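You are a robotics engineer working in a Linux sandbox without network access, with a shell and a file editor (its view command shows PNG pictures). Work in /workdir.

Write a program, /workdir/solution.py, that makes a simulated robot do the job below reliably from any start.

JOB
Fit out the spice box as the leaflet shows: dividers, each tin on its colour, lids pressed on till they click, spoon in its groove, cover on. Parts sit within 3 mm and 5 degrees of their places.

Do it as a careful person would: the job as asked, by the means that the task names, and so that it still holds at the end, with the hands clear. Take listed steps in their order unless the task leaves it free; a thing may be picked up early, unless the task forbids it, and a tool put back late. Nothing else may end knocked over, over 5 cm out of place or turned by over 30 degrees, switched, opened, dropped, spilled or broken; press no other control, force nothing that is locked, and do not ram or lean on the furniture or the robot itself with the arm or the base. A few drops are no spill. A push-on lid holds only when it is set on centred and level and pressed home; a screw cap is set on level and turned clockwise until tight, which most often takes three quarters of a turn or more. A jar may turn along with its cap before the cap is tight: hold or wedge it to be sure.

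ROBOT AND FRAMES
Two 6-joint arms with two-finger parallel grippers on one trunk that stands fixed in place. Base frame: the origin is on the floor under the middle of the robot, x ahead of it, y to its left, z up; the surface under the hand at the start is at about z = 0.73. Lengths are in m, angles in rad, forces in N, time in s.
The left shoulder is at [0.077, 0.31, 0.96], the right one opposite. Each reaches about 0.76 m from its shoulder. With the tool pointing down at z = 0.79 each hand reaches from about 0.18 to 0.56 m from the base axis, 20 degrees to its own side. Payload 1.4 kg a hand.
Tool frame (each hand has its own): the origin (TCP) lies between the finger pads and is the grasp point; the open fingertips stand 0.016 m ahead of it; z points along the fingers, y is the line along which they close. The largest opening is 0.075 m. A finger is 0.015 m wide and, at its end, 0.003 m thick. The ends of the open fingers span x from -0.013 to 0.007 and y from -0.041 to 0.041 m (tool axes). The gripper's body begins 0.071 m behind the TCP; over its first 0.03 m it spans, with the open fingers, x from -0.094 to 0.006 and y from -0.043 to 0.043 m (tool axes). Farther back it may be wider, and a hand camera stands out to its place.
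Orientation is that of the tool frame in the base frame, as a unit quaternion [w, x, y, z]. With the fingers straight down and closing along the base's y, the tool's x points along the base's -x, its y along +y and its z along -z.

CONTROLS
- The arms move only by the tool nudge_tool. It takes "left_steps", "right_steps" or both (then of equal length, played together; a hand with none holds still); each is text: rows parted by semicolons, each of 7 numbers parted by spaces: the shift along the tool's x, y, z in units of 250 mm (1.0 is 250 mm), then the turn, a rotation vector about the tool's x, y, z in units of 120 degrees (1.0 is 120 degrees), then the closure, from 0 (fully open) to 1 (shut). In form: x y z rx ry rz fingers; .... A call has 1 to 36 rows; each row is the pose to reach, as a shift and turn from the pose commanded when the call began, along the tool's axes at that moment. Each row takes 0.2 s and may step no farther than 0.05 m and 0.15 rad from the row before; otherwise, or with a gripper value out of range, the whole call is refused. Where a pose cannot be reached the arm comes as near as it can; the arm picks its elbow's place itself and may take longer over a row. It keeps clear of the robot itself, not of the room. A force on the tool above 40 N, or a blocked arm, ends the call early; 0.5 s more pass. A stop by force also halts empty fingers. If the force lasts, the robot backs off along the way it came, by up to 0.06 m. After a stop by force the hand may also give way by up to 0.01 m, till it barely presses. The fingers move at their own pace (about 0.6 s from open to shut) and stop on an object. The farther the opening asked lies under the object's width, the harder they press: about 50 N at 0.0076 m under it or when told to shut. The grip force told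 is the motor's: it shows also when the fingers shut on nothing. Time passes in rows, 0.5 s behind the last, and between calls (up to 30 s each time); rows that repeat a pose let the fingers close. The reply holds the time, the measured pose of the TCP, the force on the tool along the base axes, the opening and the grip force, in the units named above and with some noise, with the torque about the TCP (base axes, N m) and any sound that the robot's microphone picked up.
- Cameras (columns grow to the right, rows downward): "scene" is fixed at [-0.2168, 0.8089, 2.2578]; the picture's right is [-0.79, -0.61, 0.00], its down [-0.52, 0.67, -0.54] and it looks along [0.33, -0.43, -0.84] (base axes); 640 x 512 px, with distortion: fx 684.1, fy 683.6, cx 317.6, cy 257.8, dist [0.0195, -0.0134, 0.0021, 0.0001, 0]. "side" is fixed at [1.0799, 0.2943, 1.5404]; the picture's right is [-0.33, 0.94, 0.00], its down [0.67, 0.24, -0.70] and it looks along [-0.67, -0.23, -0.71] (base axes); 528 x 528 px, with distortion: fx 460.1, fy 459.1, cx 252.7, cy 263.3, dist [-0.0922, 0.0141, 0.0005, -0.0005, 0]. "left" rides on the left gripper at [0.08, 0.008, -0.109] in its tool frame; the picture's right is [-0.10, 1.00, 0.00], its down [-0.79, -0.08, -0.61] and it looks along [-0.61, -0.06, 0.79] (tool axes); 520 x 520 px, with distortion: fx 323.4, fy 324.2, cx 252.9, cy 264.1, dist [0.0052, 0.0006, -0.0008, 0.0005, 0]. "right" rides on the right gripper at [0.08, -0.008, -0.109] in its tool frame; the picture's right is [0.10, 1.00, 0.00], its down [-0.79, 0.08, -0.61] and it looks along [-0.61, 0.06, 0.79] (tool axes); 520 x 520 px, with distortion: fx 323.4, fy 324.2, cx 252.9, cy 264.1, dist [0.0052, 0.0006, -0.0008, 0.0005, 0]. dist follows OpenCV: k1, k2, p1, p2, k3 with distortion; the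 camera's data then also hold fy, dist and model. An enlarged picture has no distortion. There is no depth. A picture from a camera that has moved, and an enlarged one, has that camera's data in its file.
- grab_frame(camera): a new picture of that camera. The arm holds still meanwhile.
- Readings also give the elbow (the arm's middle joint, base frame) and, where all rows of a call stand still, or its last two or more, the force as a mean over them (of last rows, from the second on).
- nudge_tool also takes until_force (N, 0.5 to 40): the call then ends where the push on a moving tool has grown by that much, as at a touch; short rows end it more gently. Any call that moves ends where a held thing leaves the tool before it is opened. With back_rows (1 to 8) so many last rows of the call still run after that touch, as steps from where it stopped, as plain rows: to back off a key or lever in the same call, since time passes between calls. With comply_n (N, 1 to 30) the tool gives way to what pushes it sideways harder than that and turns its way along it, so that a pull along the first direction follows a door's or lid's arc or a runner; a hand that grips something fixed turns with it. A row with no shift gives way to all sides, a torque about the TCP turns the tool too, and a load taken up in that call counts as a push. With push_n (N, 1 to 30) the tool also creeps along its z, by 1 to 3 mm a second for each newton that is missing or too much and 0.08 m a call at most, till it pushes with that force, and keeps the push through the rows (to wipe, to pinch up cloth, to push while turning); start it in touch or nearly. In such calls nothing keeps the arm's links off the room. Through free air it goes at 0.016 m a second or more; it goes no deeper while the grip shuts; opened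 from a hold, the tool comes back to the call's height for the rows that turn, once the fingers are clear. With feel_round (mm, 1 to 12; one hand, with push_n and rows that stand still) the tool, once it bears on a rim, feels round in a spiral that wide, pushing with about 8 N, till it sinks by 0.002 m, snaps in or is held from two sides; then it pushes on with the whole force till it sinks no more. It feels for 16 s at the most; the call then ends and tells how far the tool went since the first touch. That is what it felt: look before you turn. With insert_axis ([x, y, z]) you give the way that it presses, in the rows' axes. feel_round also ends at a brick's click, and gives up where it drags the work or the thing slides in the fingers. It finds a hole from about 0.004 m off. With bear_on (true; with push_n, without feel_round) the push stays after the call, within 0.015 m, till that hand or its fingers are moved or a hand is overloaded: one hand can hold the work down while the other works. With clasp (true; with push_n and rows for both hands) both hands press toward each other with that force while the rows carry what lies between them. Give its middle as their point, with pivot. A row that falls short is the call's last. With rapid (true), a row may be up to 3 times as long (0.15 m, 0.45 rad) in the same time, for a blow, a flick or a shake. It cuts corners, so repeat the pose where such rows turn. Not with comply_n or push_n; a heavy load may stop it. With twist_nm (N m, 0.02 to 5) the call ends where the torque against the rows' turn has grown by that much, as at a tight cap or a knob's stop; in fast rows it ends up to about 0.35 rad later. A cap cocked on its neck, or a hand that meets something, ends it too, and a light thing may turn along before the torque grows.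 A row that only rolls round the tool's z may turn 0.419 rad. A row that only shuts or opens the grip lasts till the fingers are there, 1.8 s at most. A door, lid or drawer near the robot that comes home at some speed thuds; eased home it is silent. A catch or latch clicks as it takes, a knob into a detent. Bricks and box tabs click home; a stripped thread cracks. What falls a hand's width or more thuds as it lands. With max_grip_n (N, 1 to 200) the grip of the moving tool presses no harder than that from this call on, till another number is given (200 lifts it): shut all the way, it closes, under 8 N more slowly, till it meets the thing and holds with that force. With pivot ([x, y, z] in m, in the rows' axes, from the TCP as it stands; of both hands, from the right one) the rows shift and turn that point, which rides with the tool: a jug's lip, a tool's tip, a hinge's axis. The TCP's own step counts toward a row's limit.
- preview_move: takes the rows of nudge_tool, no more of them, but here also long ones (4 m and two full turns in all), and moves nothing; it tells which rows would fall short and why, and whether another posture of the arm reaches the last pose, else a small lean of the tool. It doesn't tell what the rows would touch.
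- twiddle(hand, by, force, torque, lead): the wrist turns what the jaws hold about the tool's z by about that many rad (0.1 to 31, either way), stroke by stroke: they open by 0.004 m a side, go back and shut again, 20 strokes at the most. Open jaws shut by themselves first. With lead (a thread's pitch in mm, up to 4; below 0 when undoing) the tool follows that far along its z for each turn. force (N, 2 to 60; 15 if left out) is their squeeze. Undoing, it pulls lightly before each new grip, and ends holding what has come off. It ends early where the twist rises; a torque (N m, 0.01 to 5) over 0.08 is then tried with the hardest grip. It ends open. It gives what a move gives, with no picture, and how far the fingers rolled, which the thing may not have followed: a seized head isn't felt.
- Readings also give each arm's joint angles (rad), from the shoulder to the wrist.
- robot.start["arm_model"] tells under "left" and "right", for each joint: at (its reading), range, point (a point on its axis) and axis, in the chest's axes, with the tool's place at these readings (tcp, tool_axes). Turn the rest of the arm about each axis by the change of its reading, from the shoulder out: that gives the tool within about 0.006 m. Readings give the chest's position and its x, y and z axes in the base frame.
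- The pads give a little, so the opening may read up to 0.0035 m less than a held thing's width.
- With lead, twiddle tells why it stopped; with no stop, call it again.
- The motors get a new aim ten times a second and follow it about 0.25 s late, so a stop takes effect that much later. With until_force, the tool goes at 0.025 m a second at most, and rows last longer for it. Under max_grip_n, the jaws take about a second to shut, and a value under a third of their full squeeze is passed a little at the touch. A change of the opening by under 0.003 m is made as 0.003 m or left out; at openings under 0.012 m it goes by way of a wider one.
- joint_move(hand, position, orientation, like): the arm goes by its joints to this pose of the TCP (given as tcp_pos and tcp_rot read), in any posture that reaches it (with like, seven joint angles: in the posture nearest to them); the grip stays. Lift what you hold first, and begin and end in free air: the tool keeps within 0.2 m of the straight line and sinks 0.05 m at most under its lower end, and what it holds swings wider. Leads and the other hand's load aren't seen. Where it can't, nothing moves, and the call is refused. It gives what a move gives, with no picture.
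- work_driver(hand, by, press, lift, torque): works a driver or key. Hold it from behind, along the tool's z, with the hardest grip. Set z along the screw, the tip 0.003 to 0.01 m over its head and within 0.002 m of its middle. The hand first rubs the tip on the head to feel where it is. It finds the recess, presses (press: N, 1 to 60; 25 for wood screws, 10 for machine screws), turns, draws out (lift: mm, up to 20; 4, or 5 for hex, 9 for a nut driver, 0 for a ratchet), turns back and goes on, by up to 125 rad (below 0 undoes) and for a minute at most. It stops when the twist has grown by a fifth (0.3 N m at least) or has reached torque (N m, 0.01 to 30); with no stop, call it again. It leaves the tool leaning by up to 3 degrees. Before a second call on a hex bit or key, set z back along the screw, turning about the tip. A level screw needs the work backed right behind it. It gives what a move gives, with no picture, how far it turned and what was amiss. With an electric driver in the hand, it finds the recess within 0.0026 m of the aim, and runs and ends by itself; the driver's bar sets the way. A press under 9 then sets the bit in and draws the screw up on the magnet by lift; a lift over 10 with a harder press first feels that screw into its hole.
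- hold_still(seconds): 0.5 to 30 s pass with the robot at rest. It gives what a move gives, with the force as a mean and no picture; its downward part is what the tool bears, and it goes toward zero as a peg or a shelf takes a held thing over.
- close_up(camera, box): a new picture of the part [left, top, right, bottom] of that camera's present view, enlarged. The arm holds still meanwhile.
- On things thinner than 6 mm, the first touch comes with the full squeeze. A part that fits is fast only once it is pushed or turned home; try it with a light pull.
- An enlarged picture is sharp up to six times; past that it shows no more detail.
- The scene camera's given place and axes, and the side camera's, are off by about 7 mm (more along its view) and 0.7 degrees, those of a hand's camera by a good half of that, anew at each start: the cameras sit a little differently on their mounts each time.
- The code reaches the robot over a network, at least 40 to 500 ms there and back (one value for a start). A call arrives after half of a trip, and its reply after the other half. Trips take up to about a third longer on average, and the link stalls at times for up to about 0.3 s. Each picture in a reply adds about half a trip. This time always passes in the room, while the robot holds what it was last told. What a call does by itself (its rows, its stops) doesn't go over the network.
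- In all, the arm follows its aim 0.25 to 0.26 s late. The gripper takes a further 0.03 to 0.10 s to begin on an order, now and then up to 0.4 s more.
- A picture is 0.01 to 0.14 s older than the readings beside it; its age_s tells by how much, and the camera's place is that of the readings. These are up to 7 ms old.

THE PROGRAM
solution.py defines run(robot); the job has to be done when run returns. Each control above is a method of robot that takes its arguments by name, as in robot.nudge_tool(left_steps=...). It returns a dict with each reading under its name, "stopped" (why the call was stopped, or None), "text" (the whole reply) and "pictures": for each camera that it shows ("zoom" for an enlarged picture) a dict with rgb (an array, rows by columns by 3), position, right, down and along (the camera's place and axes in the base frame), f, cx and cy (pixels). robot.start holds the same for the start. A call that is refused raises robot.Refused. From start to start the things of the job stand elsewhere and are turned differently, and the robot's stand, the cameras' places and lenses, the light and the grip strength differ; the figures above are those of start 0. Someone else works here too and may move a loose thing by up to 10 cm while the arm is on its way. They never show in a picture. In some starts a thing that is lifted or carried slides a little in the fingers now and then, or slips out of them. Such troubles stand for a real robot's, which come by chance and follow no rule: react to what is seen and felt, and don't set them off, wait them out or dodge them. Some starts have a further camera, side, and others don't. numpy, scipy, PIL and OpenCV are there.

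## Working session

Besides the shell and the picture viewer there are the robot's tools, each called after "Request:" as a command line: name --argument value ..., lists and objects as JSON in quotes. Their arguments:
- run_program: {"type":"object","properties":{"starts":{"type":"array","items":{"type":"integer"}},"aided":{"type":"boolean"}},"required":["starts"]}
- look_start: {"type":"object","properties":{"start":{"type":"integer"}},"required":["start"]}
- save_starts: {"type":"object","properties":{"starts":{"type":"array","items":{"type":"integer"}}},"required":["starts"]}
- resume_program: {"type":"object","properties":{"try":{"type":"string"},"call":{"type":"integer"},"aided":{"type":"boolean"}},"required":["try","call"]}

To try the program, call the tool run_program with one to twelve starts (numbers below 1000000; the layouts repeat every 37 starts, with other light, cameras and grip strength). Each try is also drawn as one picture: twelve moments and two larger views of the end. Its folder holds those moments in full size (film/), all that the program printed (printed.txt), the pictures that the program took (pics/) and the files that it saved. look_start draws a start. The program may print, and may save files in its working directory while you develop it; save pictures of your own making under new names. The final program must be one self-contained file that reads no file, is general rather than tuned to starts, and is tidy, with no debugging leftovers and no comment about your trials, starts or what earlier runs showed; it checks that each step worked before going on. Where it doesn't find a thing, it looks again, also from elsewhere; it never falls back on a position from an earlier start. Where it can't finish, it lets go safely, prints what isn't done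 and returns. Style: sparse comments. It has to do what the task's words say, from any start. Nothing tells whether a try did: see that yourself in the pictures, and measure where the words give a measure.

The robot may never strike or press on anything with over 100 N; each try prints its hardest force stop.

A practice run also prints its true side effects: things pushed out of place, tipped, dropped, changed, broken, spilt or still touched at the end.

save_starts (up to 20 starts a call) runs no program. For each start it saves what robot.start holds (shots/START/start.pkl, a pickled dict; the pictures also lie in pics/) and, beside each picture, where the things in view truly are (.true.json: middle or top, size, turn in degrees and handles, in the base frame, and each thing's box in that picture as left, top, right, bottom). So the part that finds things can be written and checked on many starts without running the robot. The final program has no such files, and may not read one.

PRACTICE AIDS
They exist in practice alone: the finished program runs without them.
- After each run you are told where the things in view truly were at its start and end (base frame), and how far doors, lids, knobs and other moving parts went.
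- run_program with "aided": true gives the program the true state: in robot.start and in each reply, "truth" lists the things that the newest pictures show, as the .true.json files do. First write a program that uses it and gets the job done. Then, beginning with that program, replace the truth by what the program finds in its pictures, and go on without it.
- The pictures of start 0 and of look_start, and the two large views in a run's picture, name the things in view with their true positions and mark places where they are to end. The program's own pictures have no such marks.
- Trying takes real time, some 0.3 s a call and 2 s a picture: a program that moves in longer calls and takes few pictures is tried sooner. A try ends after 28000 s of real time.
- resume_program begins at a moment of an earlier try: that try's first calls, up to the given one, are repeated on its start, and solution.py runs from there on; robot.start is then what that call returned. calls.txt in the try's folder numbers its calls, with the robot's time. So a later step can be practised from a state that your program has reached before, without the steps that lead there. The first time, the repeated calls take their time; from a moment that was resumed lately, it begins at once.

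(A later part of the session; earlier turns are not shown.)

```bash
cd /workdir; mkdir -p tmp; cat > tmp/mont.py <<'E'
import pickle, cv2, numpy as np, json, os, glob
for cam in ['scene','side','left','right']:
  for g in range(0,40,12):
    tiles=[]
    for s in range(g,min(g+12,40)):
        if not os.path.exists(f'shots/{s}/start.pkl'): continue
        d=pickle.load(open(f'shots/{s}/start.pkl','rb'))
        t=np.zeros((400,500,3),np.uint8)
        if cam in d['pictures']:
            im=d['pictures'][cam]['rgb'][:,:,::-1]
            sc=min(500/im.shape[1],400/im.shape[0])
            im=cv2.resize(im,None,fx=sc,fy=sc,interpolation=cv2.INTER_AREA)
            t[:im.shape[0],:im.shape[1]]=im
        cv2.putText(t,str(s),(5,25),0,0.9,(0,255,255),2)
        tiles.append(t)
    while len(tiles)<12: tiles.append(np.zeros((400,500,3),np.uint8))
    cv2.imwrite(f'tmp/m_{cam}_{g}.jpg',np.vstack([np.hstack(tiles[i:i+4]) for i in range(0,12,4)]))
for s in range(40):
    if not os.path.exists(f'shots/{s}/start.pkl'): continue
    d=pickle.load(open(f'shots/{s}/start.pkl','rb'))
    th={}
    for f in glob.glob(f'shots/{s}/pics/*.true.json'):
        for t in json.load(open(f))['things']:
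            th[(t['name'],tuple(t['centre']))]=t
    print('==',s,list(d['pictures']),d['left_tcp_pos'],d['right_tcp_pos'], np.round(d['pictures']['scene']['position'],2))
    print('   ','; '.join(f"{t['name'].split()[-1] if 'tin' not in t['name'] else t['name'][:7]} {t['centre']} {t['yaw']:.0f} {t['size']}" for k,t in sorted(th.items()) if 'tin' not in t['name']))
E
python3 tmp/mont.py
```

```text
== 0 ['scene', 'right', 'left', 'side'] [0.2707, 0.4462, 0.9893] [0.2995, -0.1474, 0.9929] [-0.22  0.81  2.26]
    divider [0.387, 0.411, 0.749] -75 [0.18, 0.005, 0.026]; divider [0.322, 0.393, 0.749] -75 [0.12, 0.005, 0.026]; divider [0.355, 0.402, 0.749] -75 [0.12, 0.005, 0.026]; box [0.515, 0.132, 0.749] -97 [0.199, 0.176, 0.038]; cover [0.528, 0.37, 0.768] -88 [0.199, 0.176, 0.075]; spoon [0.339, 0.245, 0.733] 124 [0.108, 0.021, 0.006]
== 1 ['scene', 'right', 'left', 'side'] [0.3221, 0.0862, 0.9567] [0.3504, -0.1821, 0.9565] [0.86 0.64 1.46]
    divider [0.336, 0.344, 0.749] -87 [0.18, 0.005, 0.026]; divider [0.268, 0.34, 0.749] -87 [0.12, 0.005, 0.026]; divider [0.302, 0.342, 0.749] -87 [0.12, 0.005, 0.026]; box [0.448, 0.074, 0.749] -177 [0.199, 0.176, 0.038]; cover [0.465, 0.409, 0.768] -92 [0.199, 0.176, 0.075]; spoon [0.293, 0.036, 0.744] -90 [0.108, 0.021, 0.006]
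== 2 ['scene', 'right', 'left', 'side'] [0.291, 0.4102, 0.9532] [0.3367, -0.2057, 0.9553] [0.69 0.78 1.59]
    divider [0.359, 0.451, 0.749] -67 [0.18, 0.005, 0.026]; divider [0.297, 0.424, 0.749] -67 [0.12, 0.005, 0.026]; divider [0.328, 0.438, 0.749] -67 [0.12, 0.005, 0.026]; box [0.377, 0.14, 0.749] -90 [0.199, 0.176, 0.038]; cover [0.557, 0.491, 0.768] 90 [0.199, 0.176, 0.075]; spoon [0.227, 0.284, 0.733] 110 [0.108, 0.021, 0.006]
== 3 ['scene', 'right', 'left', 'side'] [0.2997, 0.3891, 0.951] [0.3055, -0.2516, 1.0172] [ 1.02 -0.32  1.58]
    divider [0.389, 0.352, 0.749] -81 [0.18, 0.005, 0.026]; divider [0.322, 0.342, 0.749] -81 [0.12, 0.005, 0.026]; divider [0.356, 0.347, 0.749] -81 [0.12, 0.005, 0.026]; box [0.477, 0.09, 0.749] -90 [0.199, 0.176, 0.038]; cover [0.551, 0.431, 0.768] -178 [0.199, 0.176, 0.075]; spoon [0.486, -0.057, 0.733] 163 [0.108, 0.021, 0.006]
== 4 ['scene', 'right', 'left', 'side'] [0.2637, 0.0717, 1.0156] [0.3539, -0.1755, 0.9553] [0.22 0.77 1.53]
    divider [0.434, 0.4, 0.749] -96 [0.18, 0.005, 0.026]; divider [0.366, 0.408, 0.749] -96 [0.12, 0.005, 0.026]; divider [0.4, 0.404, 0.749] -96 [0.12, 0.005, 0.026]; box [0.484, 0.146, 0.749] -81 [0.199, 0.176, 0.038]; cover [0.61, 0.471, 0.768] 87 [0.199, 0.176, 0.075]; spoon [0.302, 0.193, 0.733] -122 [0.108, 0.021, 0.006]
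== 5 ['scene', 'right', 'left', 'side'] [0.2651, 0.0739, 0.9858] [0.3265, -0.2226, 0.9561] [0.35 0.87 1.41]
    divider [0.325, 0.288, 0.749] -73 [0.18, 0.005, 0.026]; divider [0.26, 0.269, 0.749] -73 [0.12, 0.005, 0.026]; divider [0.292, 0.279, 0.749] -73 [0.12, 0.005, 0.026]; box [0.473, 0.16, 0.749] -96 [0.199, 0.176, 0.038]; cover [0.478, 0.406, 0.768] -95 [0.199, 0.176, 0.075]; spoon [0.309, 0.104, 0.733] 60 [0.108, 0.021, 0.006]
== 6 ['scene', 'right', 'left', 'side'] [0.2925, 0.4051, 0.9517] [0.3358, -0.2088, 0.9553] [0.11 0.59 1.67]
    divider [0.333, 0.312, 0.749] -97 [0.18, 0.005, 0.026]; divider [0.266, 0.319, 0.749] -97 [0.12, 0.005, 0.026]; divider [0.299, 0.315, 0.749] -97 [0.12, 0.005, 0.026]; box [0.473, 0.098, 0.749] -102 [0.199, 0.176, 0.038]; cover [0.482, 0.386, 0.768] 83 [0.199, 0.176, 0.075]; spoon [0.276, 0.129, 0.74] -103 [0.108, 0.021, 0.006]
== 7 ['scene', 'right', 'left', 'side'] [0.3088, 0.1336, 0.9551] [0.3364, -0.2066, 0.9551] [0.96 0.39 1.52]
    divider [0.326, 0.34, 0.749] -93 [0.18, 0.005, 0.026]; divider [0.258, 0.343, 0.749] -93 [0.12, 0.005, 0.026]; divider [0.292, 0.342, 0.749] -93 [0.12, 0.005, 0.026]; box [0.422, 0.081, 0.749] -91 [0.199, 0.176, 0.038]; cover [0.479, 0.325, 0.768] -84 [0.199, 0.176, 0.075]; spoon [0.271, 0.18, 0.739] -91 [0.108, 0.021, 0.006]
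== 8 ['scene', 'right', 'left', 'side'] [0.2855, 0.4197, 0.9534] [0.3436, -0.2718, 0.955] [ 1.21 -0.29  1.43]
    divider [0.462, 0.37, 0.749] -90 [0.18, 0.005, 0.026]; divider [0.394, 0.371, 0.749] -90 [0.12, 0.005, 0.026]; divider [0.428, 0.371, 0.749] -90 [0.12, 0.005, 0.026]; box [0.571, 0.105, 0.749] -88 [0.199, 0.176, 0.038]; cover [0.617, 0.421, 0.768] -172 [0.199, 0.176, 0.075]; spoon [0.397, 0.163, 0.74] -84 [0.108, 0.021, 0.006]
== 9 ['scene', 'right', 'left', 'side'] [0.2816, 0.4242, 0.9536] [0.3585, -0.2662, 0.9553] [1.15 0.26 1.49]
    divider [0.4, 0.407, 0.749] -98 [0.18, 0.005, 0.026]; divider [0.332, 0.416, 0.749] -98 [0.12, 0.005, 0.026]; divider [0.366, 0.411, 0.749] -98 [0.12, 0.005, 0.026]; box [0.485, 0.14, 0.749] -93 [0.199, 0.176, 0.038]; cover [0.53, 0.42, 0.768] -91 [0.199, 0.176, 0.075]; spoon [0.312, 0.27, 0.733] -47 [0.108, 0.021, 0.006]
== 10 ['scene', 'right', 'left', 'side'] [0.3576, 0.1665, 0.9554] [0.26, -0.0835, 0.9888] [0.8  0.8  1.47]
    divider [0.377, 0.395, 0.749] -95 [0.18, 0.005, 0.026]; divider [0.309, 0.401, 0.749] -95 [0.12, 0.005, 0.026]; divider [0.343, 0.398, 0.749] -95 [0.12, 0.005, 0.026]; box [0.456, 0.161, 0.749] -90 [0.199, 0.176, 0.038]; cover [0.521, 0.435, 0.768] -95 [0.199, 0.176, 0.075]; spoon [0.328, 0.104, 0.742] -101 [0.108, 0.021, 0.006]
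== 11 ['scene', 'right', 'left', 'side'] [0.3182, 0.1021, 0.9564] [0.2855, -0.1737, 1.0007] [1.05 0.44 1.53]
    divider [0.426, 0.273, 0.749] -100 [0.18, 0.005, 0.026]; divider [0.359, 0.284, 0.749] -100 [0.12, 0.005, 0.026]; divider [0.393, 0.279, 0.749] -100 [0.12, 0.005, 0.026]; box [0.548, 0.066, 0.749] -88 [0.199, 0.176, 0.038]; cover [0.573, 0.328, 0.768] -82 [0.199, 0.176, 0.075]; spoon [0.406, 0.073, 0.744] -76 [0.108, 0.021, 0.006]
== 12 ['scene', 'right', 'left', 'side'] [0.262, 0.4542, 1.0045] [0.3475, -0.1878, 0.9562] [0.59 0.8  1.53]
    divider [0.32, 0.418, 0.749] -99 [0.18, 0.005, 0.026]; divider [0.252, 0.428, 0.749] -99 [0.12, 0.005, 0.026]; divider [0.286, 0.423, 0.749] -99 [0.12, 0.005, 0.026]; box [0.423, 0.184, 0.749] -173 [0.199, 0.176, 0.038]; cover [0.482, 0.477, 0.768] -8 [0.199, 0.176, 0.075]; spoon [0.204, 0.093, 0.733] -72 [0.108, 0.021, 0.006]
== 13 ['scene', 'right', 'left', 'side'] [0.2707, 0.4459, 0.9542] [0.3106, -0.1253, 1.004] [-0.    0.65  1.96]
    divider [0.373, 0.416, 0.749] -79 [0.18, 0.005, 0.026]; divider [0.307, 0.402, 0.749] -79 [0.12, 0.005, 0.026]; divider [0.34, 0.409, 0.749] -79 [0.12, 0.005, 0.026]; box [0.491, 0.13, 0.749] 160 [0.199, 0.176, 0.038]; cover [0.527, 0.379, 0.768] 0 [0.199, 0.176, 0.075]; spoon [0.322, 0.247, 0.739] 110 [0.108, 0.021, 0.006]
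== 14 ['scene', 'right', 'left', 'side'] [0.2637, 0.0711, 0.9999] [0.3588, -0.1686, 0.9554] [0.06 0.86 1.43]
    divider [0.404, 0.414, 0.749] -111 [0.18, 0.005, 0.026]; divider [0.341, 0.438, 0.749] -111 [0.12, 0.005, 0.026]; divider [0.372, 0.426, 0.749] -111 [0.12, 0.005, 0.026]; box [0.51, 0.151, 0.749] -96 [0.199, 0.176, 0.038]; cover [0.637, 0.468, 0.768] 87 [0.199, 0.176, 0.075]; spoon [0.323, 0.211, 0.733] -112 [0.108, 0.021, 0.006]
== 15 ['scene', 'right', 'left', 'side'] [0.343, 0.4987, 0.9529] [0.2826, -0.1777, 1.0143] [1.02 0.36 1.5 ]
    divider [0.344, 0.375, 0.749] -90 [0.18, 0.005, 0.026]; divider [0.276, 0.375, 0.749] -90 [0.12, 0.005, 0.026]; divider [0.31, 0.375, 0.749] -90 [0.12, 0.005, 0.026]; box [0.474, 0.153, 0.749] -86 [0.199, 0.176, 0.038]; cover [0.471, 0.405, 0.768] 85 [0.199, 0.176, 0.075]; spoon [0.246, 0.369, 0.733] 89 [0.108, 0.021, 0.006]
== 16 ['scene', 'right', 'left', 'side'] [0.268, 0.0612, 1.004] [0.3086, -0.2469, 0.978] [0.02 0.01 1.48]
    divider [0.281, 0.395, 0.749] -85 [0.18, 0.005, 0.026]; divider [0.213, 0.389, 0.749] -85 [0.12, 0.005, 0.026]; divider [0.247, 0.392, 0.749] -85 [0.12, 0.005, 0.026]; box [0.358, 0.154, 0.749] -96 [0.199, 0.176, 0.038]; cover [0.429, 0.438, 0.768] -86 [0.199, 0.176, 0.075]; spoon [0.204, 0.257, 0.733] -126 [0.108, 0.021, 0.006]
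== 17 ['scene', 'right', 'left', 'side'] [0.2731, 0.4424, 0.9549] [0.3367, -0.2066, 0.9562] [0.87 0.7  1.44]
    divider [0.402, 0.412, 0.749] -77 [0.18, 0.005, 0.026]; divider [0.336, 0.397, 0.749] -77 [0.12, 0.005, 0.026]; divider [0.369, 0.404, 0.749] -77 [0.12, 0.005, 0.026]; box [0.523, 0.133, 0.749] 174 [0.199, 0.176, 0.038]; cover [0.536, 0.421, 0.768] -91 [0.199, 0.176, 0.075]; spoon [0.359, 0.209, 0.739] 53 [0.108, 0.021, 0.006]
== 18 ['scene', 'right', 'left', 'side'] [0.2674, 0.056, 0.9806] [0.3327, -0.2137, 0.989] [0.07 1.06 1.65]
    divider [0.437, 0.368, 0.749] -82 [0.18, 0.005, 0.026]; divider [0.37, 0.358, 0.749] -82 [0.12, 0.005, 0.026]; divider [0.403, 0.363, 0.749] -82 [0.12, 0.005, 0.026]; box [0.558, 0.104, 0.749] -7 [0.199, 0.176, 0.038]; cover [0.606, 0.411, 0.768] 1 [0.199, 0.176, 0.075]; spoon [0.379, 0.191, 0.733] 57 [0.108, 0.021, 0.006]
== 19 ['scene', 'right', 'left', 'side'] [0.2651, 0.0674, 0.9989] [0.2738, -0.1915, 1.024] [0.89 0.58 2.02]
    divider [0.279, 0.337, 0.749] -101 [0.18, 0.005, 0.026]; divider [0.212, 0.35, 0.749] -101 [0.12, 0.005, 0.026]; divider [0.245, 0.344, 0.749] -101 [0.12, 0.005, 0.026]; box [0.371, 0.101, 0.749] -82 [0.199, 0.176, 0.038]; cover [0.427, 0.398, 0.768] -86 [0.199, 0.176, 0.075]; spoon [0.233, -0.07, 0.733] -94 [0.108, 0.021, 0.006]
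== 20 ['scene', 'right', 'left', 'side'] [0.3112, 0.1214, 0.9562] [0.3019, -0.1431, 0.9783] [0.96 0.73 1.38]
    divider [0.391, 0.382, 0.749] -93 [0.18, 0.005, 0.026]; divider [0.323, 0.385, 0.749] -93 [0.12, 0.005, 0.026]; divider [0.357, 0.384, 0.749] -93 [0.12, 0.005, 0.026]; box [0.506, 0.155, 0.749] -91 [0.199, 0.176, 0.038]; cover [0.532, 0.443, 0.768] -97 [0.199, 0.176, 0.075]; spoon [0.279, 0.247, 0.739] 26 [0.108, 0.021, 0.006]
== 21 ['scene', 'right', 'left', 'side'] [0.3242, 0.0798, 0.9566] [0.2932, -0.1597, 1.0153] [ 0.93 -0.09  1.68]
    divider [0.296, 0.368, 0.749] -71 [0.18, 0.005, 0.026]; divider [0.232, 0.345, 0.749] -71 [0.12, 0.005, 0.026]; divider [0.264, 0.357, 0.749] -71 [0.12, 0.005, 0.026]; box [0.387, 0.134, 0.749] -147 [0.199, 0.176, 0.038]; cover [0.463, 0.481, 0.768] -13 [0.199, 0.176, 0.075]; spoon [0.213, 0.185, 0.744] -92 [0.108, 0.021, 0.006]
== 22 ['scene', 'right', 'left', 'side'] [0.302, 0.1421, 0.9806] [0.2674, -0.0611, 0.9948] [0.84 1.09 1.61]
    divider [0.313, 0.359, 0.749] -87 [0.18, 0.005, 0.026]; divider [0.245, 0.356, 0.749] -87 [0.12, 0.005, 0.026]; divider [0.279, 0.358, 0.749] -87 [0.12, 0.005, 0.026]; box [0.427, 0.14, 0.749] -90 [0.199, 0.176, 0.038]; cover [0.473, 0.459, 0.768] -96 [0.199, 0.176, 0.075]; spoon [0.263, 0.232, 0.733] 169 [0.108, 0.021, 0.006]
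== 23 ['scene', 'right', 'left', 'side'] [0.2932, 0.4063, 0.9869] [0.2976, -0.2599, 1.024] [1.06 0.74 1.87]
    divider [0.434, 0.36, 0.749] -88 [0.18, 0.005, 0.026]; divider [0.366, 0.357, 0.749] -88 [0.12, 0.005, 0.026]; divider [0.4, 0.359, 0.749] -88 [0.12, 0.005, 0.026]; box [0.498, 0.08, 0.749] 88 [0.199, 0.176, 0.038]; cover [0.565, 0.368, 0.768] 89 [0.199, 0.176, 0.075]; spoon [0.362, -0.061, 0.733] -84 [0.108, 0.021, 0.006]
== 24 ['scene', 'right', 'left', 'side'] [0.3166, 0.1112, 0.9551] [0.3335, -0.2118, 0.955] [0.05 0.73 1.33]
    divider [0.31, 0.327, 0.749] -88 [0.18, 0.005, 0.026]; divider [0.242, 0.325, 0.749] -88 [0.12, 0.005, 0.026]; divider [0.276, 0.326, 0.749] -88 [0.12, 0.005, 0.026]; box [0.46, 0.073, 0.749] -84 [0.199, 0.176, 0.038]; cover [0.477, 0.315, 0.768] 98 [0.199, 0.176, 0.075]; spoon [0.271, 0.18, 0.733] -141 [0.108, 0.021, 0.006]
== 25 ['scene', 'right', 'left', 'side'] [0.3206, 0.0939, 0.9553] [0.3197, -0.2329, 0.9821] [1.07 0.34 1.45]
    divider [0.281, 0.343, 0.749] -105 [0.18, 0.005, 0.026]; divider [0.215, 0.36, 0.749] -105 [0.12, 0.005, 0.026]; divider [0.248, 0.351, 0.749] -105 [0.12, 0.005, 0.026]; box [0.355, 0.135, 0.749] -90 [0.199, 0.176, 0.038]; cover [0.423, 0.381, 0.768] -83 [0.199, 0.176, 0.075]; spoon [0.21, 0.189, 0.744] -68 [0.108, 0.021, 0.006]
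== 26 ['scene', 'right', 'left', 'side'] [0.3271, 0.0731, 0.9551] [0.3322, -0.2142, 0.955] [0.21 0.82 1.43]
    divider [0.295, 0.374, 0.749] -87 [0.18, 0.005, 0.026]; divider [0.227, 0.37, 0.749] -87 [0.12, 0.005, 0.026]; divider [0.261, 0.372, 0.749] -87 [0.12, 0.005, 0.026]; box [0.415, 0.149, 0.749] -76 [0.199, 0.176, 0.038]; cover [0.433, 0.422, 0.768] -86 [0.199, 0.176, 0.075]; spoon [0.255, 0.111, 0.735] 100 [0.108, 0.021, 0.006]
== 27 ['scene', 'right', 'left', 'side'] [0.3333, 0.5166, 0.9548] [0.2583, -0.0906, 1.0164] [1.17 0.12 1.5 ]
    divider [0.372, 0.391, 0.749] -78 [0.18, 0.005, 0.026]; divider [0.306, 0.378, 0.749] -78 [0.12, 0.005, 0.026]; divider [0.339, 0.384, 0.749] -78 [0.12, 0.005, 0.026]; box [0.477, 0.14, 0.749] -90 [0.199, 0.176, 0.038]; cover [0.522, 0.409, 0.768] -88 [0.199, 0.176, 0.075]; spoon [0.291, 0.246, 0.733] 66 [0.108, 0.021, 0.006]
== 28 ['scene', 'right', 'left', 'side'] [0.2754, 0.4386, 0.9538] [0.2854, -0.1737, 0.996] [ 0.98 -0.15  1.54]
    divider [0.276, 0.411, 0.749] -103 [0.18, 0.005, 0.026]; divider [0.21, 0.426, 0.749] -103 [0.12, 0.005, 0.026]; divider [0.243, 0.418, 0.749] -103 [0.12, 0.005, 0.026]; box [0.358, 0.148, 0.749] -87 [0.199, 0.176, 0.038]; cover [0.422, 0.387, 0.768] -87 [0.199, 0.176, 0.075]; spoon [0.526, 0.165, 0.733] 91 [0.108, 0.021, 0.006]
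== 29 ['scene', 'right', 'left', 'side'] [0.27, 0.442, 0.979] [0.3093, -0.1294, 0.9975] [ 0.81 -0.22  1.65]
    divider [0.319, 0.403, 0.749] -94 [0.18, 0.005, 0.026]; divider [0.251, 0.407, 0.749] -94 [0.12, 0.005, 0.026]; divider [0.285, 0.405, 0.749] -94 [0.12, 0.005, 0.026]; box [0.448, 0.15, 0.749] -94 [0.199, 0.176, 0.038]; cover [0.477, 0.432, 0.768] -92 [0.199, 0.176, 0.075]; spoon [0.272, 0.241, 0.733] -28 [0.108, 0.021, 0.006]
== 30 ['scene', 'right', 'left', 'side'] [0.3154, 0.1098, 0.9554] [0.3566, -0.1694, 0.9556] [ 0.95 -0.11  1.64]
    divider [0.391, 0.381, 0.749] -81 [0.18, 0.005, 0.026]; divider [0.324, 0.37, 0.749] -81 [0.12, 0.005, 0.026]; divider [0.357, 0.375, 0.749] -81 [0.12, 0.005, 0.026]; box [0.477, 0.14, 0.749] -90 [0.199, 0.176, 0.038]; cover [0.53, 0.386, 0.768] -91 [0.199, 0.176, 0.075]; spoon [0.31, 0.229, 0.733] 148 [0.108, 0.021, 0.006]
== 31 ['scene', 'right', 'left', 'side'] [0.312, 0.1191, 0.9562] [0.3578, -0.1683, 0.9567] [ 1.01 -0.1   1.52]
    divider [0.274, 0.39, 0.749] -80 [0.18, 0.005, 0.026]; divider [0.207, 0.379, 0.749] -80 [0.12, 0.005, 0.026]; divider [0.24, 0.385, 0.749] -80 [0.12, 0.005, 0.026]; box [0.419, 0.202, 0.749] -177 [0.199, 0.176, 0.038]; cover [0.425, 0.444, 0.768] 84 [0.199, 0.176, 0.075]; spoon [0.266, 0.167, 0.733] -85 [0.108, 0.021, 0.006]
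== 32 ['scene', 'right', 'left', 'side'] [0.2554, 0.0962, 1.0055] [0.3096, -0.129, 0.9559] [-0.    1.01  1.72]
    divider [0.37, 0.404, 0.749] -92 [0.18, 0.005, 0.026]; divider [0.302, 0.405, 0.749] -92 [0.12, 0.005, 0.026]; divider [0.336, 0.404, 0.749] -92 [0.12, 0.005, 0.026]; box [0.508, 0.171, 0.749] 4 [0.199, 0.176, 0.038]; cover [0.534, 0.446, 0.768] 94 [0.199, 0.176, 0.075]; spoon [0.338, 0.247, 0.744] -138 [0.108, 0.021, 0.006]
== 33 ['scene', 'right', 'left', 'side'] [0.3229, 0.0906, 0.9563] [0.295, -0.1557, 0.9764] [1.05 0.16 1.62]
    divider [0.326, 0.378, 0.749] -91 [0.18, 0.005, 0.026]; divider [0.258, 0.379, 0.749] -91 [0.12, 0.005, 0.026]; divider [0.292, 0.379, 0.749] -91 [0.12, 0.005, 0.026]; box [0.409, 0.168, 0.749] 89 [0.199, 0.176, 0.038]; cover [0.481, 0.416, 0.768] 88 [0.199, 0.176, 0.075]; spoon [0.242, 0.203, 0.733] -76 [0.108, 0.021, 0.006]
== 34 ['scene', 'right', 'left', 'side'] [0.2921, 0.407, 0.9526] [0.3091, -0.2455, 1.0055] [ 1.06 -0.28  1.54]
    divider [0.398, 0.344, 0.749] -77 [0.18, 0.005, 0.026]; divider [0.332, 0.328, 0.749] -77 [0.12, 0.005, 0.026]; divider [0.365, 0.336, 0.749] -77 [0.12, 0.005, 0.026]; box [0.477, 0.09, 0.749] -90 [0.199, 0.176, 0.038]; cover [0.53, 0.368, 0.768] -89 [0.199, 0.176, 0.075]; spoon [0.317, 0.02, 0.737] 8 [0.108, 0.021, 0.006]
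== 35 ['scene', 'right', 'left', 'side'] [0.3244, 0.0797, 0.9556] [0.3363, -0.2077, 0.9554] [0.22 0.84 1.35]
    divider [0.34, 0.372, 0.749] -83 [0.18, 0.005, 0.026]; divider [0.272, 0.364, 0.749] -83 [0.12, 0.005, 0.026]; divider [0.306, 0.368, 0.749] -83 [0.12, 0.005, 0.026]; box [0.468, 0.082, 0.749] -80 [0.199, 0.176, 0.038]; cover [0.477, 0.383, 0.768] -90 [0.199, 0.176, 0.075]; spoon [0.266, 0.088, 0.738] -151 [0.108, 0.021, 0.006]
== 36 ['scene', 'right', 'left', 'side'] [0.2739, 0.4413, 0.9555] [0.3531, -0.1777, 0.9563] [ 1.14 -0.08  1.48]
    divider [0.387, 0.418, 0.749] -66 [0.18, 0.005, 0.026]; divider [0.325, 0.391, 0.749] -66 [0.12, 0.005, 0.026]; divider [0.356, 0.404, 0.749] -66 [0.12, 0.005, 0.026]; box [0.516, 0.166, 0.749] -4 [0.199, 0.176, 0.038]; cover [0.543, 0.439, 0.768] -90 [0.199, 0.176, 0.075]; spoon [0.383, 0.225, 0.733] -88 [0.108, 0.021, 0.006]
== 37 ['scene', 'right', 'left', 'side'] [0.2709, 0.4465, 0.9829] [0.3421, -0.1977, 0.9553] [-0.25  0.8   2.24]
    divider [0.387, 0.411, 0.749] -75 [0.18, 0.005, 0.026]; divider [0.322, 0.393, 0.749] -75 [0.12, 0.005, 0.026]; divider [0.355, 0.402, 0.749] -75 [0.12, 0.005, 0.026]; box [0.515, 0.132, 0.749] -97 [0.199, 0.176, 0.038]; cover [0.528, 0.37, 0.768] -88 [0.199, 0.176, 0.075]; spoon [0.339, 0.245, 0.733] 124 [0.108, 0.021, 0.006]
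== 38 ['scene', 'right', 'left', 'side'] [0.3256, 0.0824, 0.9562] [0.3334, -0.2122, 0.987] [0.01 1.14 1.55]
    divider [0.336, 0.344, 0.749] -87 [0.18, 0.005, 0.026]; divider [0.268, 0.34, 0.749] -87 [0.12, 0.005, 0.026]; divider [0.302, 0.342, 0.749] -87 [0.12, 0.005, 0.026]; box [0.448, 0.074, 0.749] -177 [0.199, 0.176, 0.038]; cover [0.465, 0.409, 0.768] -92 [0.199, 0.176, 0.075]; spoon [0.293, 0.036, 0.744] -90 [0.108, 0.021, 0.006]
== 39 ['scene', 'right', 'left', 'side'] [0.2908, 0.4095, 0.9529] [0.3119, -0.2426, 0.9549] [1.05 0.99 1.68]
    divider [0.359, 0.451, 0.749] -67 [0.18, 0.005, 0.026]; divider [0.297, 0.424, 0.749] -67 [0.12, 0.005, 0.026]; divider [0.328, 0.438, 0.749] -67 [0.12, 0.005, 0.026]; box [0.377, 0.14, 0.749] -90 [0.199, 0.176, 0.038]; cover [0.558, 0.491, 0.768] 90 [0.199, 0.176, 0.075]; spoon [0.227, 0.284, 0.733] 110 [0.108, 0.021, 0.006]
```

View /workdir/tmp/m_scene_0.jpg

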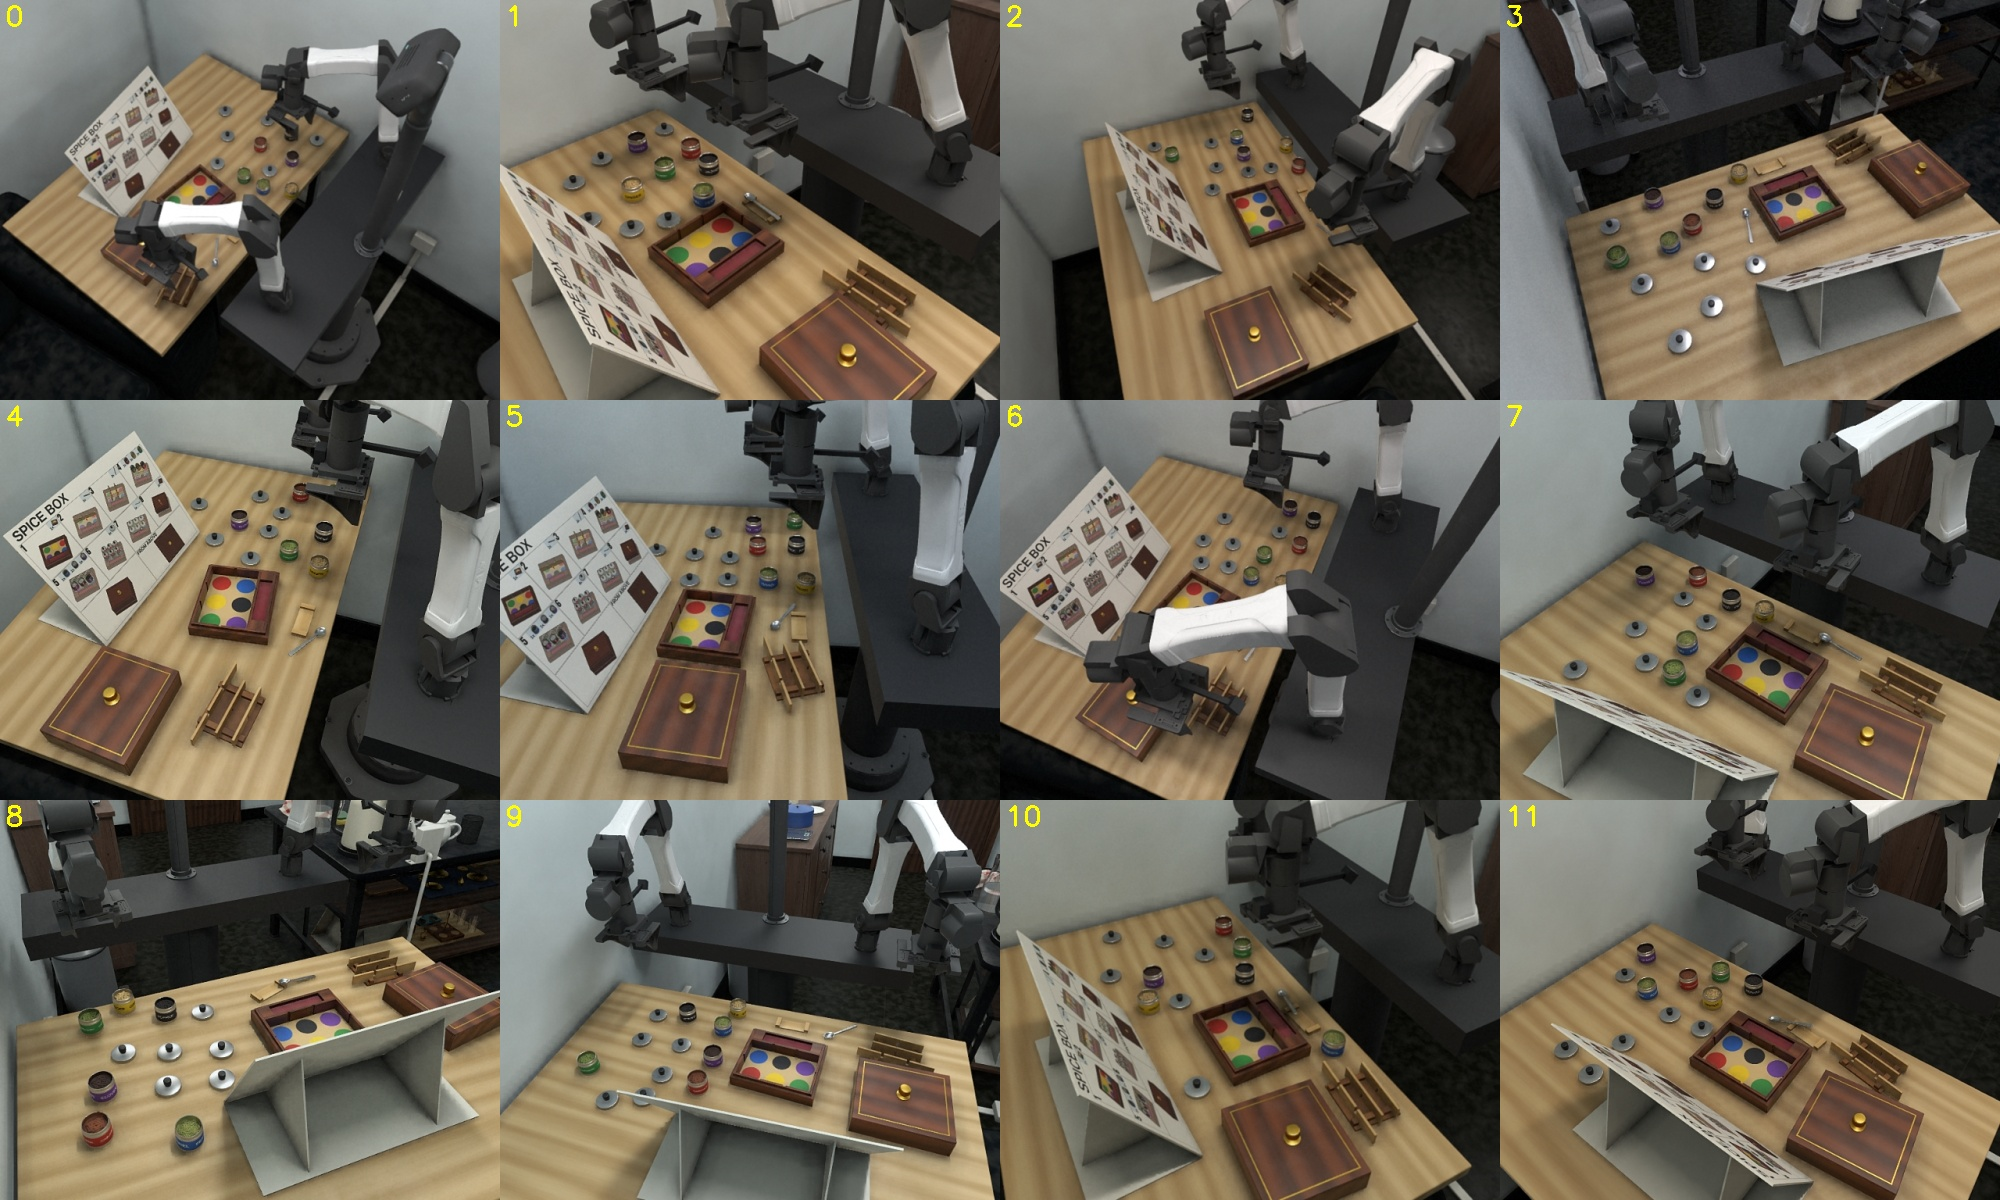

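View /workdir/tmp/m_scene_12.jpg

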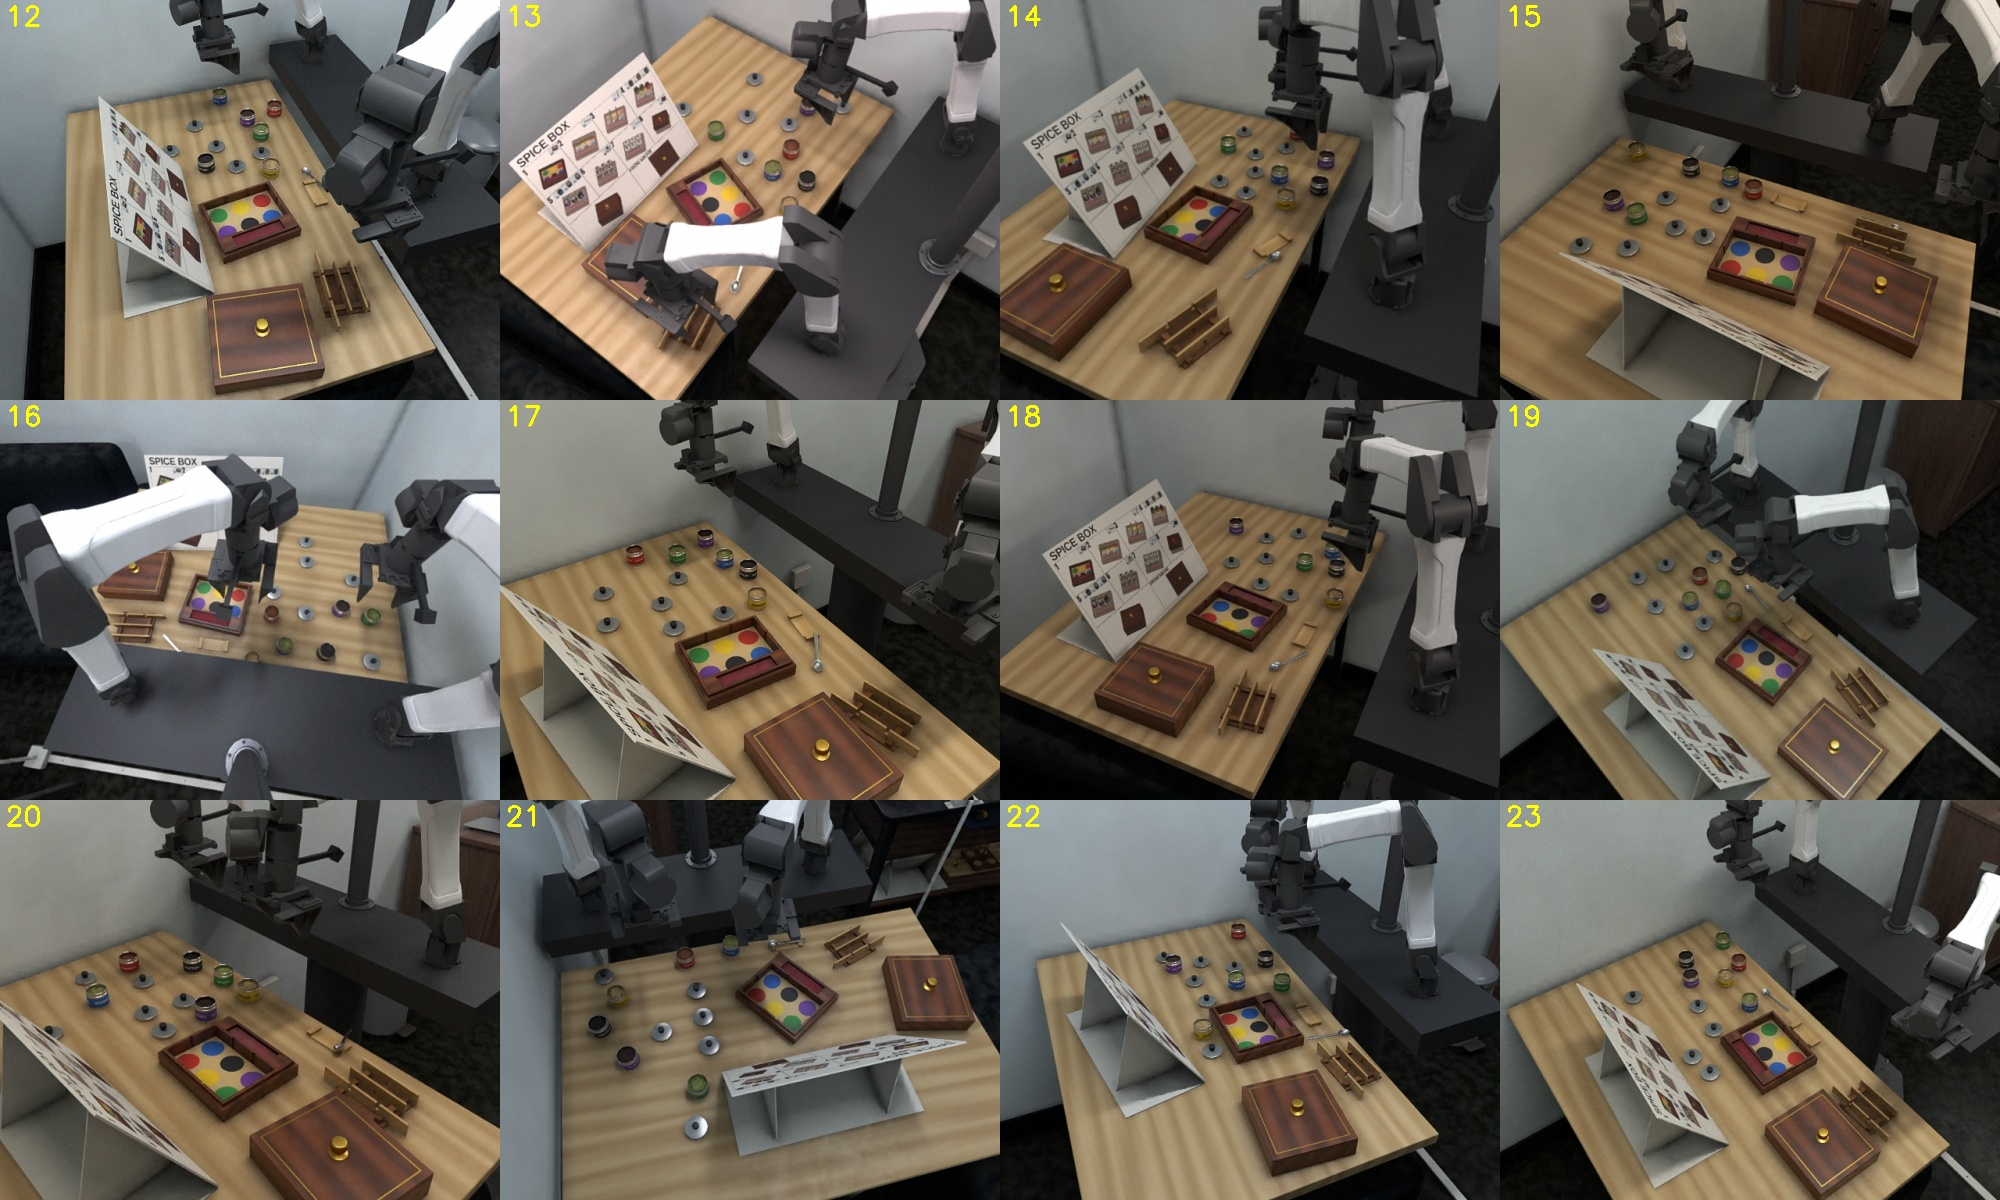

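View /workdir/tmp/m_scene_24.jpg

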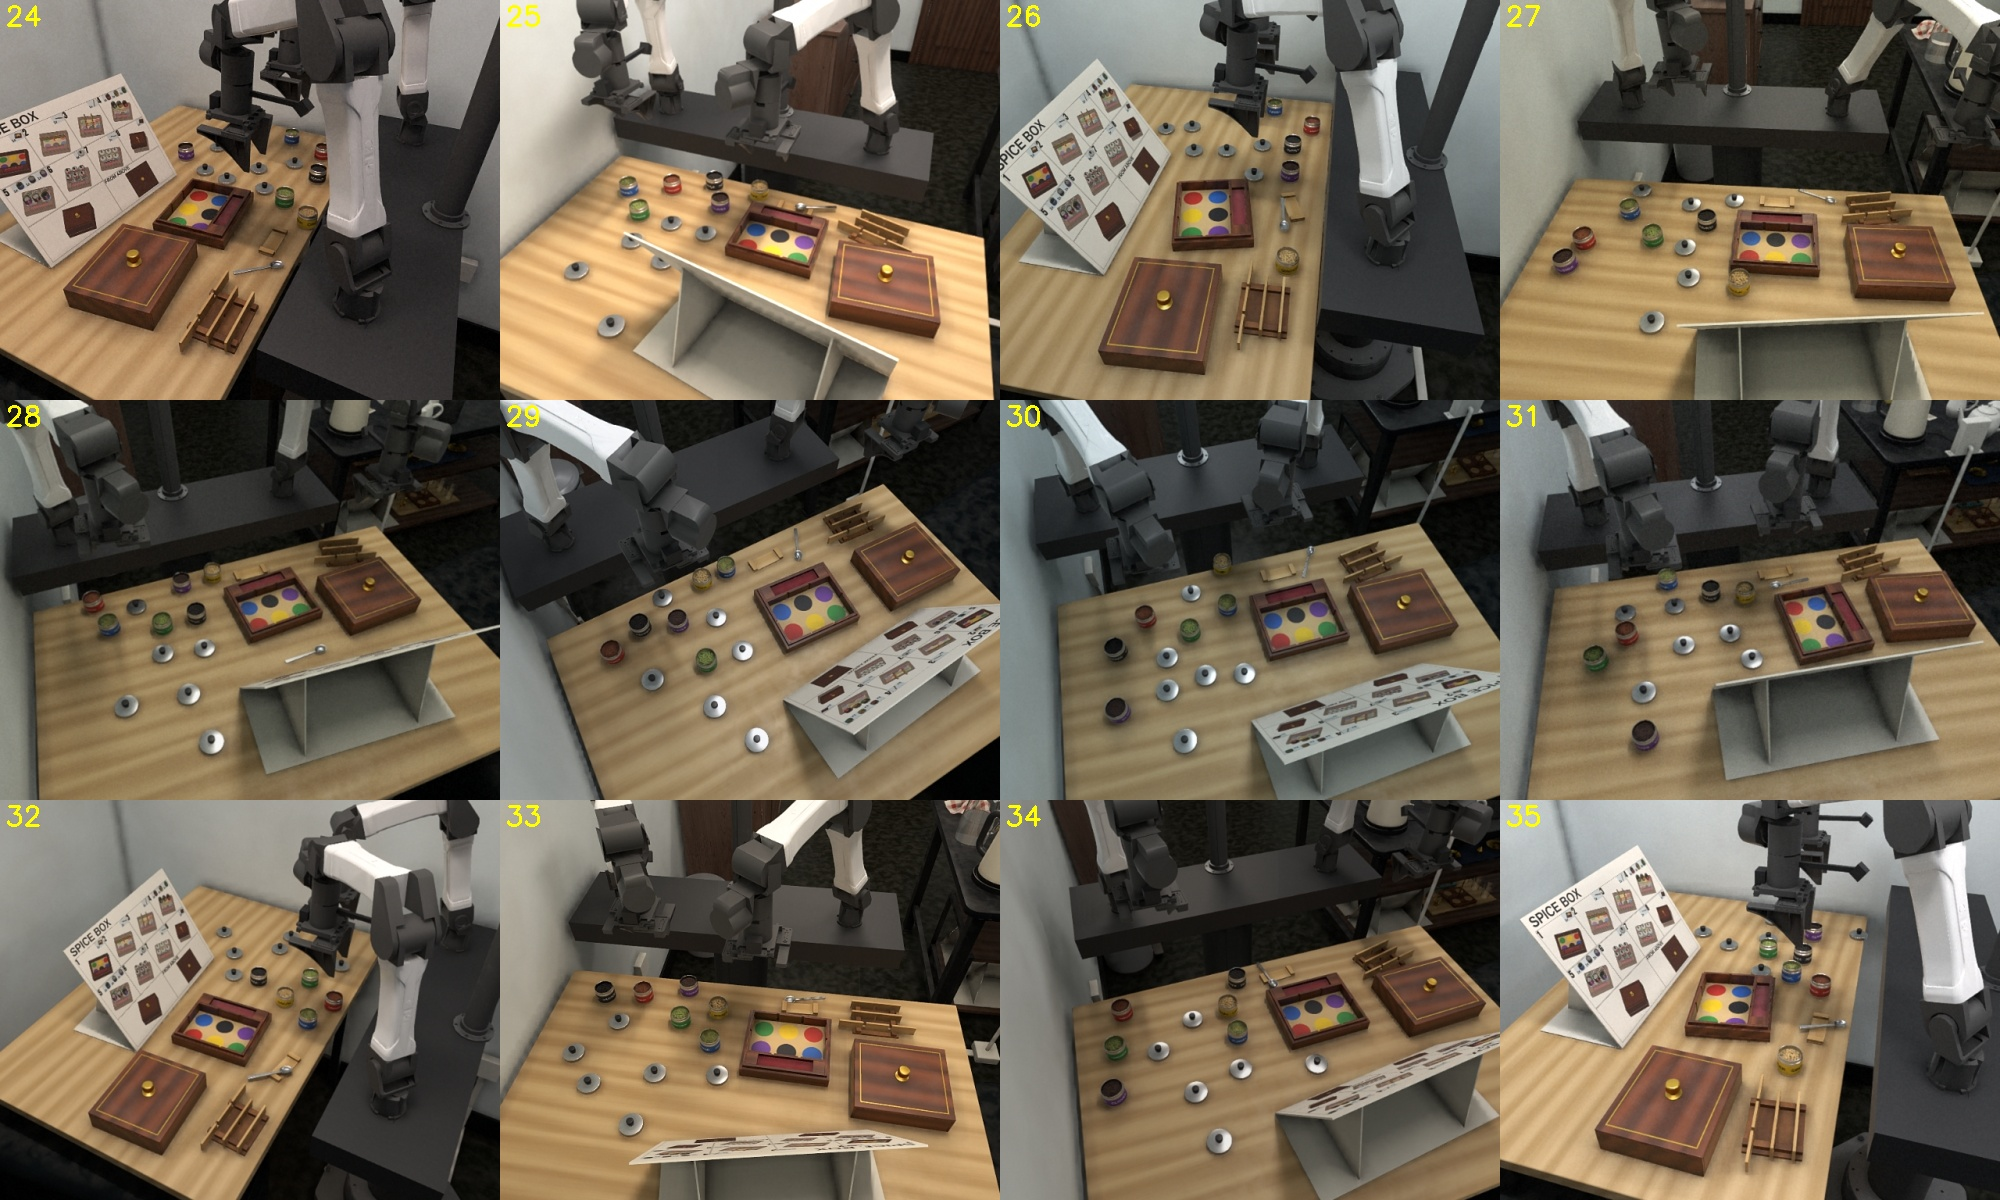

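```bash
cd /workdir; cat > solution.py <<'E'
import numpy as np, cv2, os
def run(robot):
    print(os.getcwd(), os.listdir('.'), os.path.exists('/workdir/tmp/mont.py'))
    print([a for a in dir(robot) if not a.startswith('_')])
    def cu(cam, box, name):
        r = robot.close_up(camera=cam, box=box)
        p = r['pictures']['zoom']
        print(name, {k:(v.shape if k=='rgb' else v) for k,v in p.items()}, r['t'])
        return r
    r=cu('scene',[0,30,270,320],'leaflet')
    print(r['text'])
    cu('scene',[30,110,140,220],'l1')
    cu('scene',[110,60,220,170],'l2')
    cu('scene',[60,190,170,300],'l3')
    cu('scene',[140,110,250,220],'l4')
    cu('scene',[235,200,365,330],'box')
    cu('scene',[235,330,350,445],'rack')
    cu('scene',[340,140,440,240],'tins')
    cu('scene',[350,245,440,335],'spoon')
    print(robot.start.get('truth'))
E
```

```text
(no output)
```

Request:
run_program --starts '[4]' --aided true

```text
start 4: the program crashed; ended at 0 s after 1 calls; force stops 0; side effects: none; picture: runs/004_start4/film.png
truly, at the start (base frame, m): spice box middle [0.484, 0.146, 0.749], turned -81.0 degrees; long divider middle [0.434, 0.4, 0.749], turned -96.0 degrees; short divider middle [0.4, 0.404, 0.749], turned -96.0 degrees; short divider middle [0.366, 0.408, 0.749], turned -96.0 degrees; cardamom tin middle [0.415, -0.057, 0.751], turned -157.0 degrees; ginger tin middle [0.329, -0.024, 0.751], turned 174.0 degrees; cinnamon tin middle [0.449, -0.307, 0.751], turned -38.0 degrees; cloves tin middle [0.577, -0.134, 0.751], turned -117.0 degrees; pepper tin middle [0.347, -0.154, 0.751], turned 54.0 degrees; fennel tin middle [0.353, -0.333, 0.751], turned 35.0 degrees; steel spice spoon middle [0.302, 0.193, 0.733],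 turned -122.0 degrees; spice box cover middle [0.61, 0.471, 0.768], turned 87.0 degrees; tin lid middle [0.504, -0.015, 0.742], turned -102.0 degrees; tin lid middle [0.491, -0.132, 0.742], turned -90.0 degrees; tin lid middle [0.48, -0.219, 0.742], turned -111.0 degrees; tin lid middle [0.62, -0.056, 0.742], turned -82.0 degrees
truly, at the end (base frame, m): spice box middle [0.484, 0.146, 0.749], turned -81.0 degrees; long divider middle [0.434, 0.4, 0.749], turned -96.0 degrees; short divider middle [0.4, 0.404, 0.749], turned -96.0 degrees; short divider middle [0.366, 0.408, 0.749], turned -96.0 degrees; cardamom tin middle [0.415, -0.057, 0.751], turned -157.0 degrees; ginger tin middle [0.329, -0.024, 0.751], turned 174.0 degrees; cinnamon tin middle [0.449, -0.307, 0.751], turned -38.0 degrees; cloves tin middle [0.577, -0.134, 0.751], turned -117.0 degrees; pepper tin middle [0.347, -0.154, 0.751], turned 54.0 degrees; fennel tin middle [0.353, -0.333, 0.751], turned 35.0 degrees; steel spice spoon middle [0.302, 0.193, 0.733], turned -122.0 degrees; spice box cover middle [0.61, 0.471, 0.768], turned 87.0 degrees; tin lid middle [0.504, -0.015, 0.742], turned -102.0 degrees; tin lid middle [0.491, -0.132, 0.742], turned -90.0 degrees; tin lid middle [0.48, -0.219, 0.742], turned -111.0 degrees; tin lid middle [0.62, -0.056, 0.742], turned -82.0 degrees
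/workdir/runs/004_start4 ['.link', 'solution.py', 'printed.txt', 'pics'] True
['Refused', 'start']
Traceback (most recent call last):
  File "solution.py", line 10, in run
    r=cu('scene',[0,30,270,320],'leaflet')
  File "solution.py", line 8, in cu
    print(name, {k:(v.shape if k=='rgb' else v) for k,v in p.items()}, r['t'])
                                                                       ~^^^^^
KeyError: 't'
```

```bash
cd /workdir; sed -i "s/, r\['t'\])/, list(r))/" solution.py; ls -la runs/004_start4
```

```text
total 788
drwxr-xr-x 4 agent agent   4096 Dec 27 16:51 .
drwxr-xr-x 4 agent agent   4096 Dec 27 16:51 ..
-rw-r--r-- 1 agent agent     17 Jan  1  1970 calls.txt
drwxr-xr-x 2 agent agent   4096 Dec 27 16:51 film
-rw-r--r-- 1 agent agent 776473 Jan  1  1970 film.png
drwxr-xr-x 2 agent agent   4096 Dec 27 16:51 pics
-rw-r--r-- 1 agent agent    639 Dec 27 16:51 printed.txt
-rw-r--r-- 1 agent agent    811 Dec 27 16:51 solution.py
```

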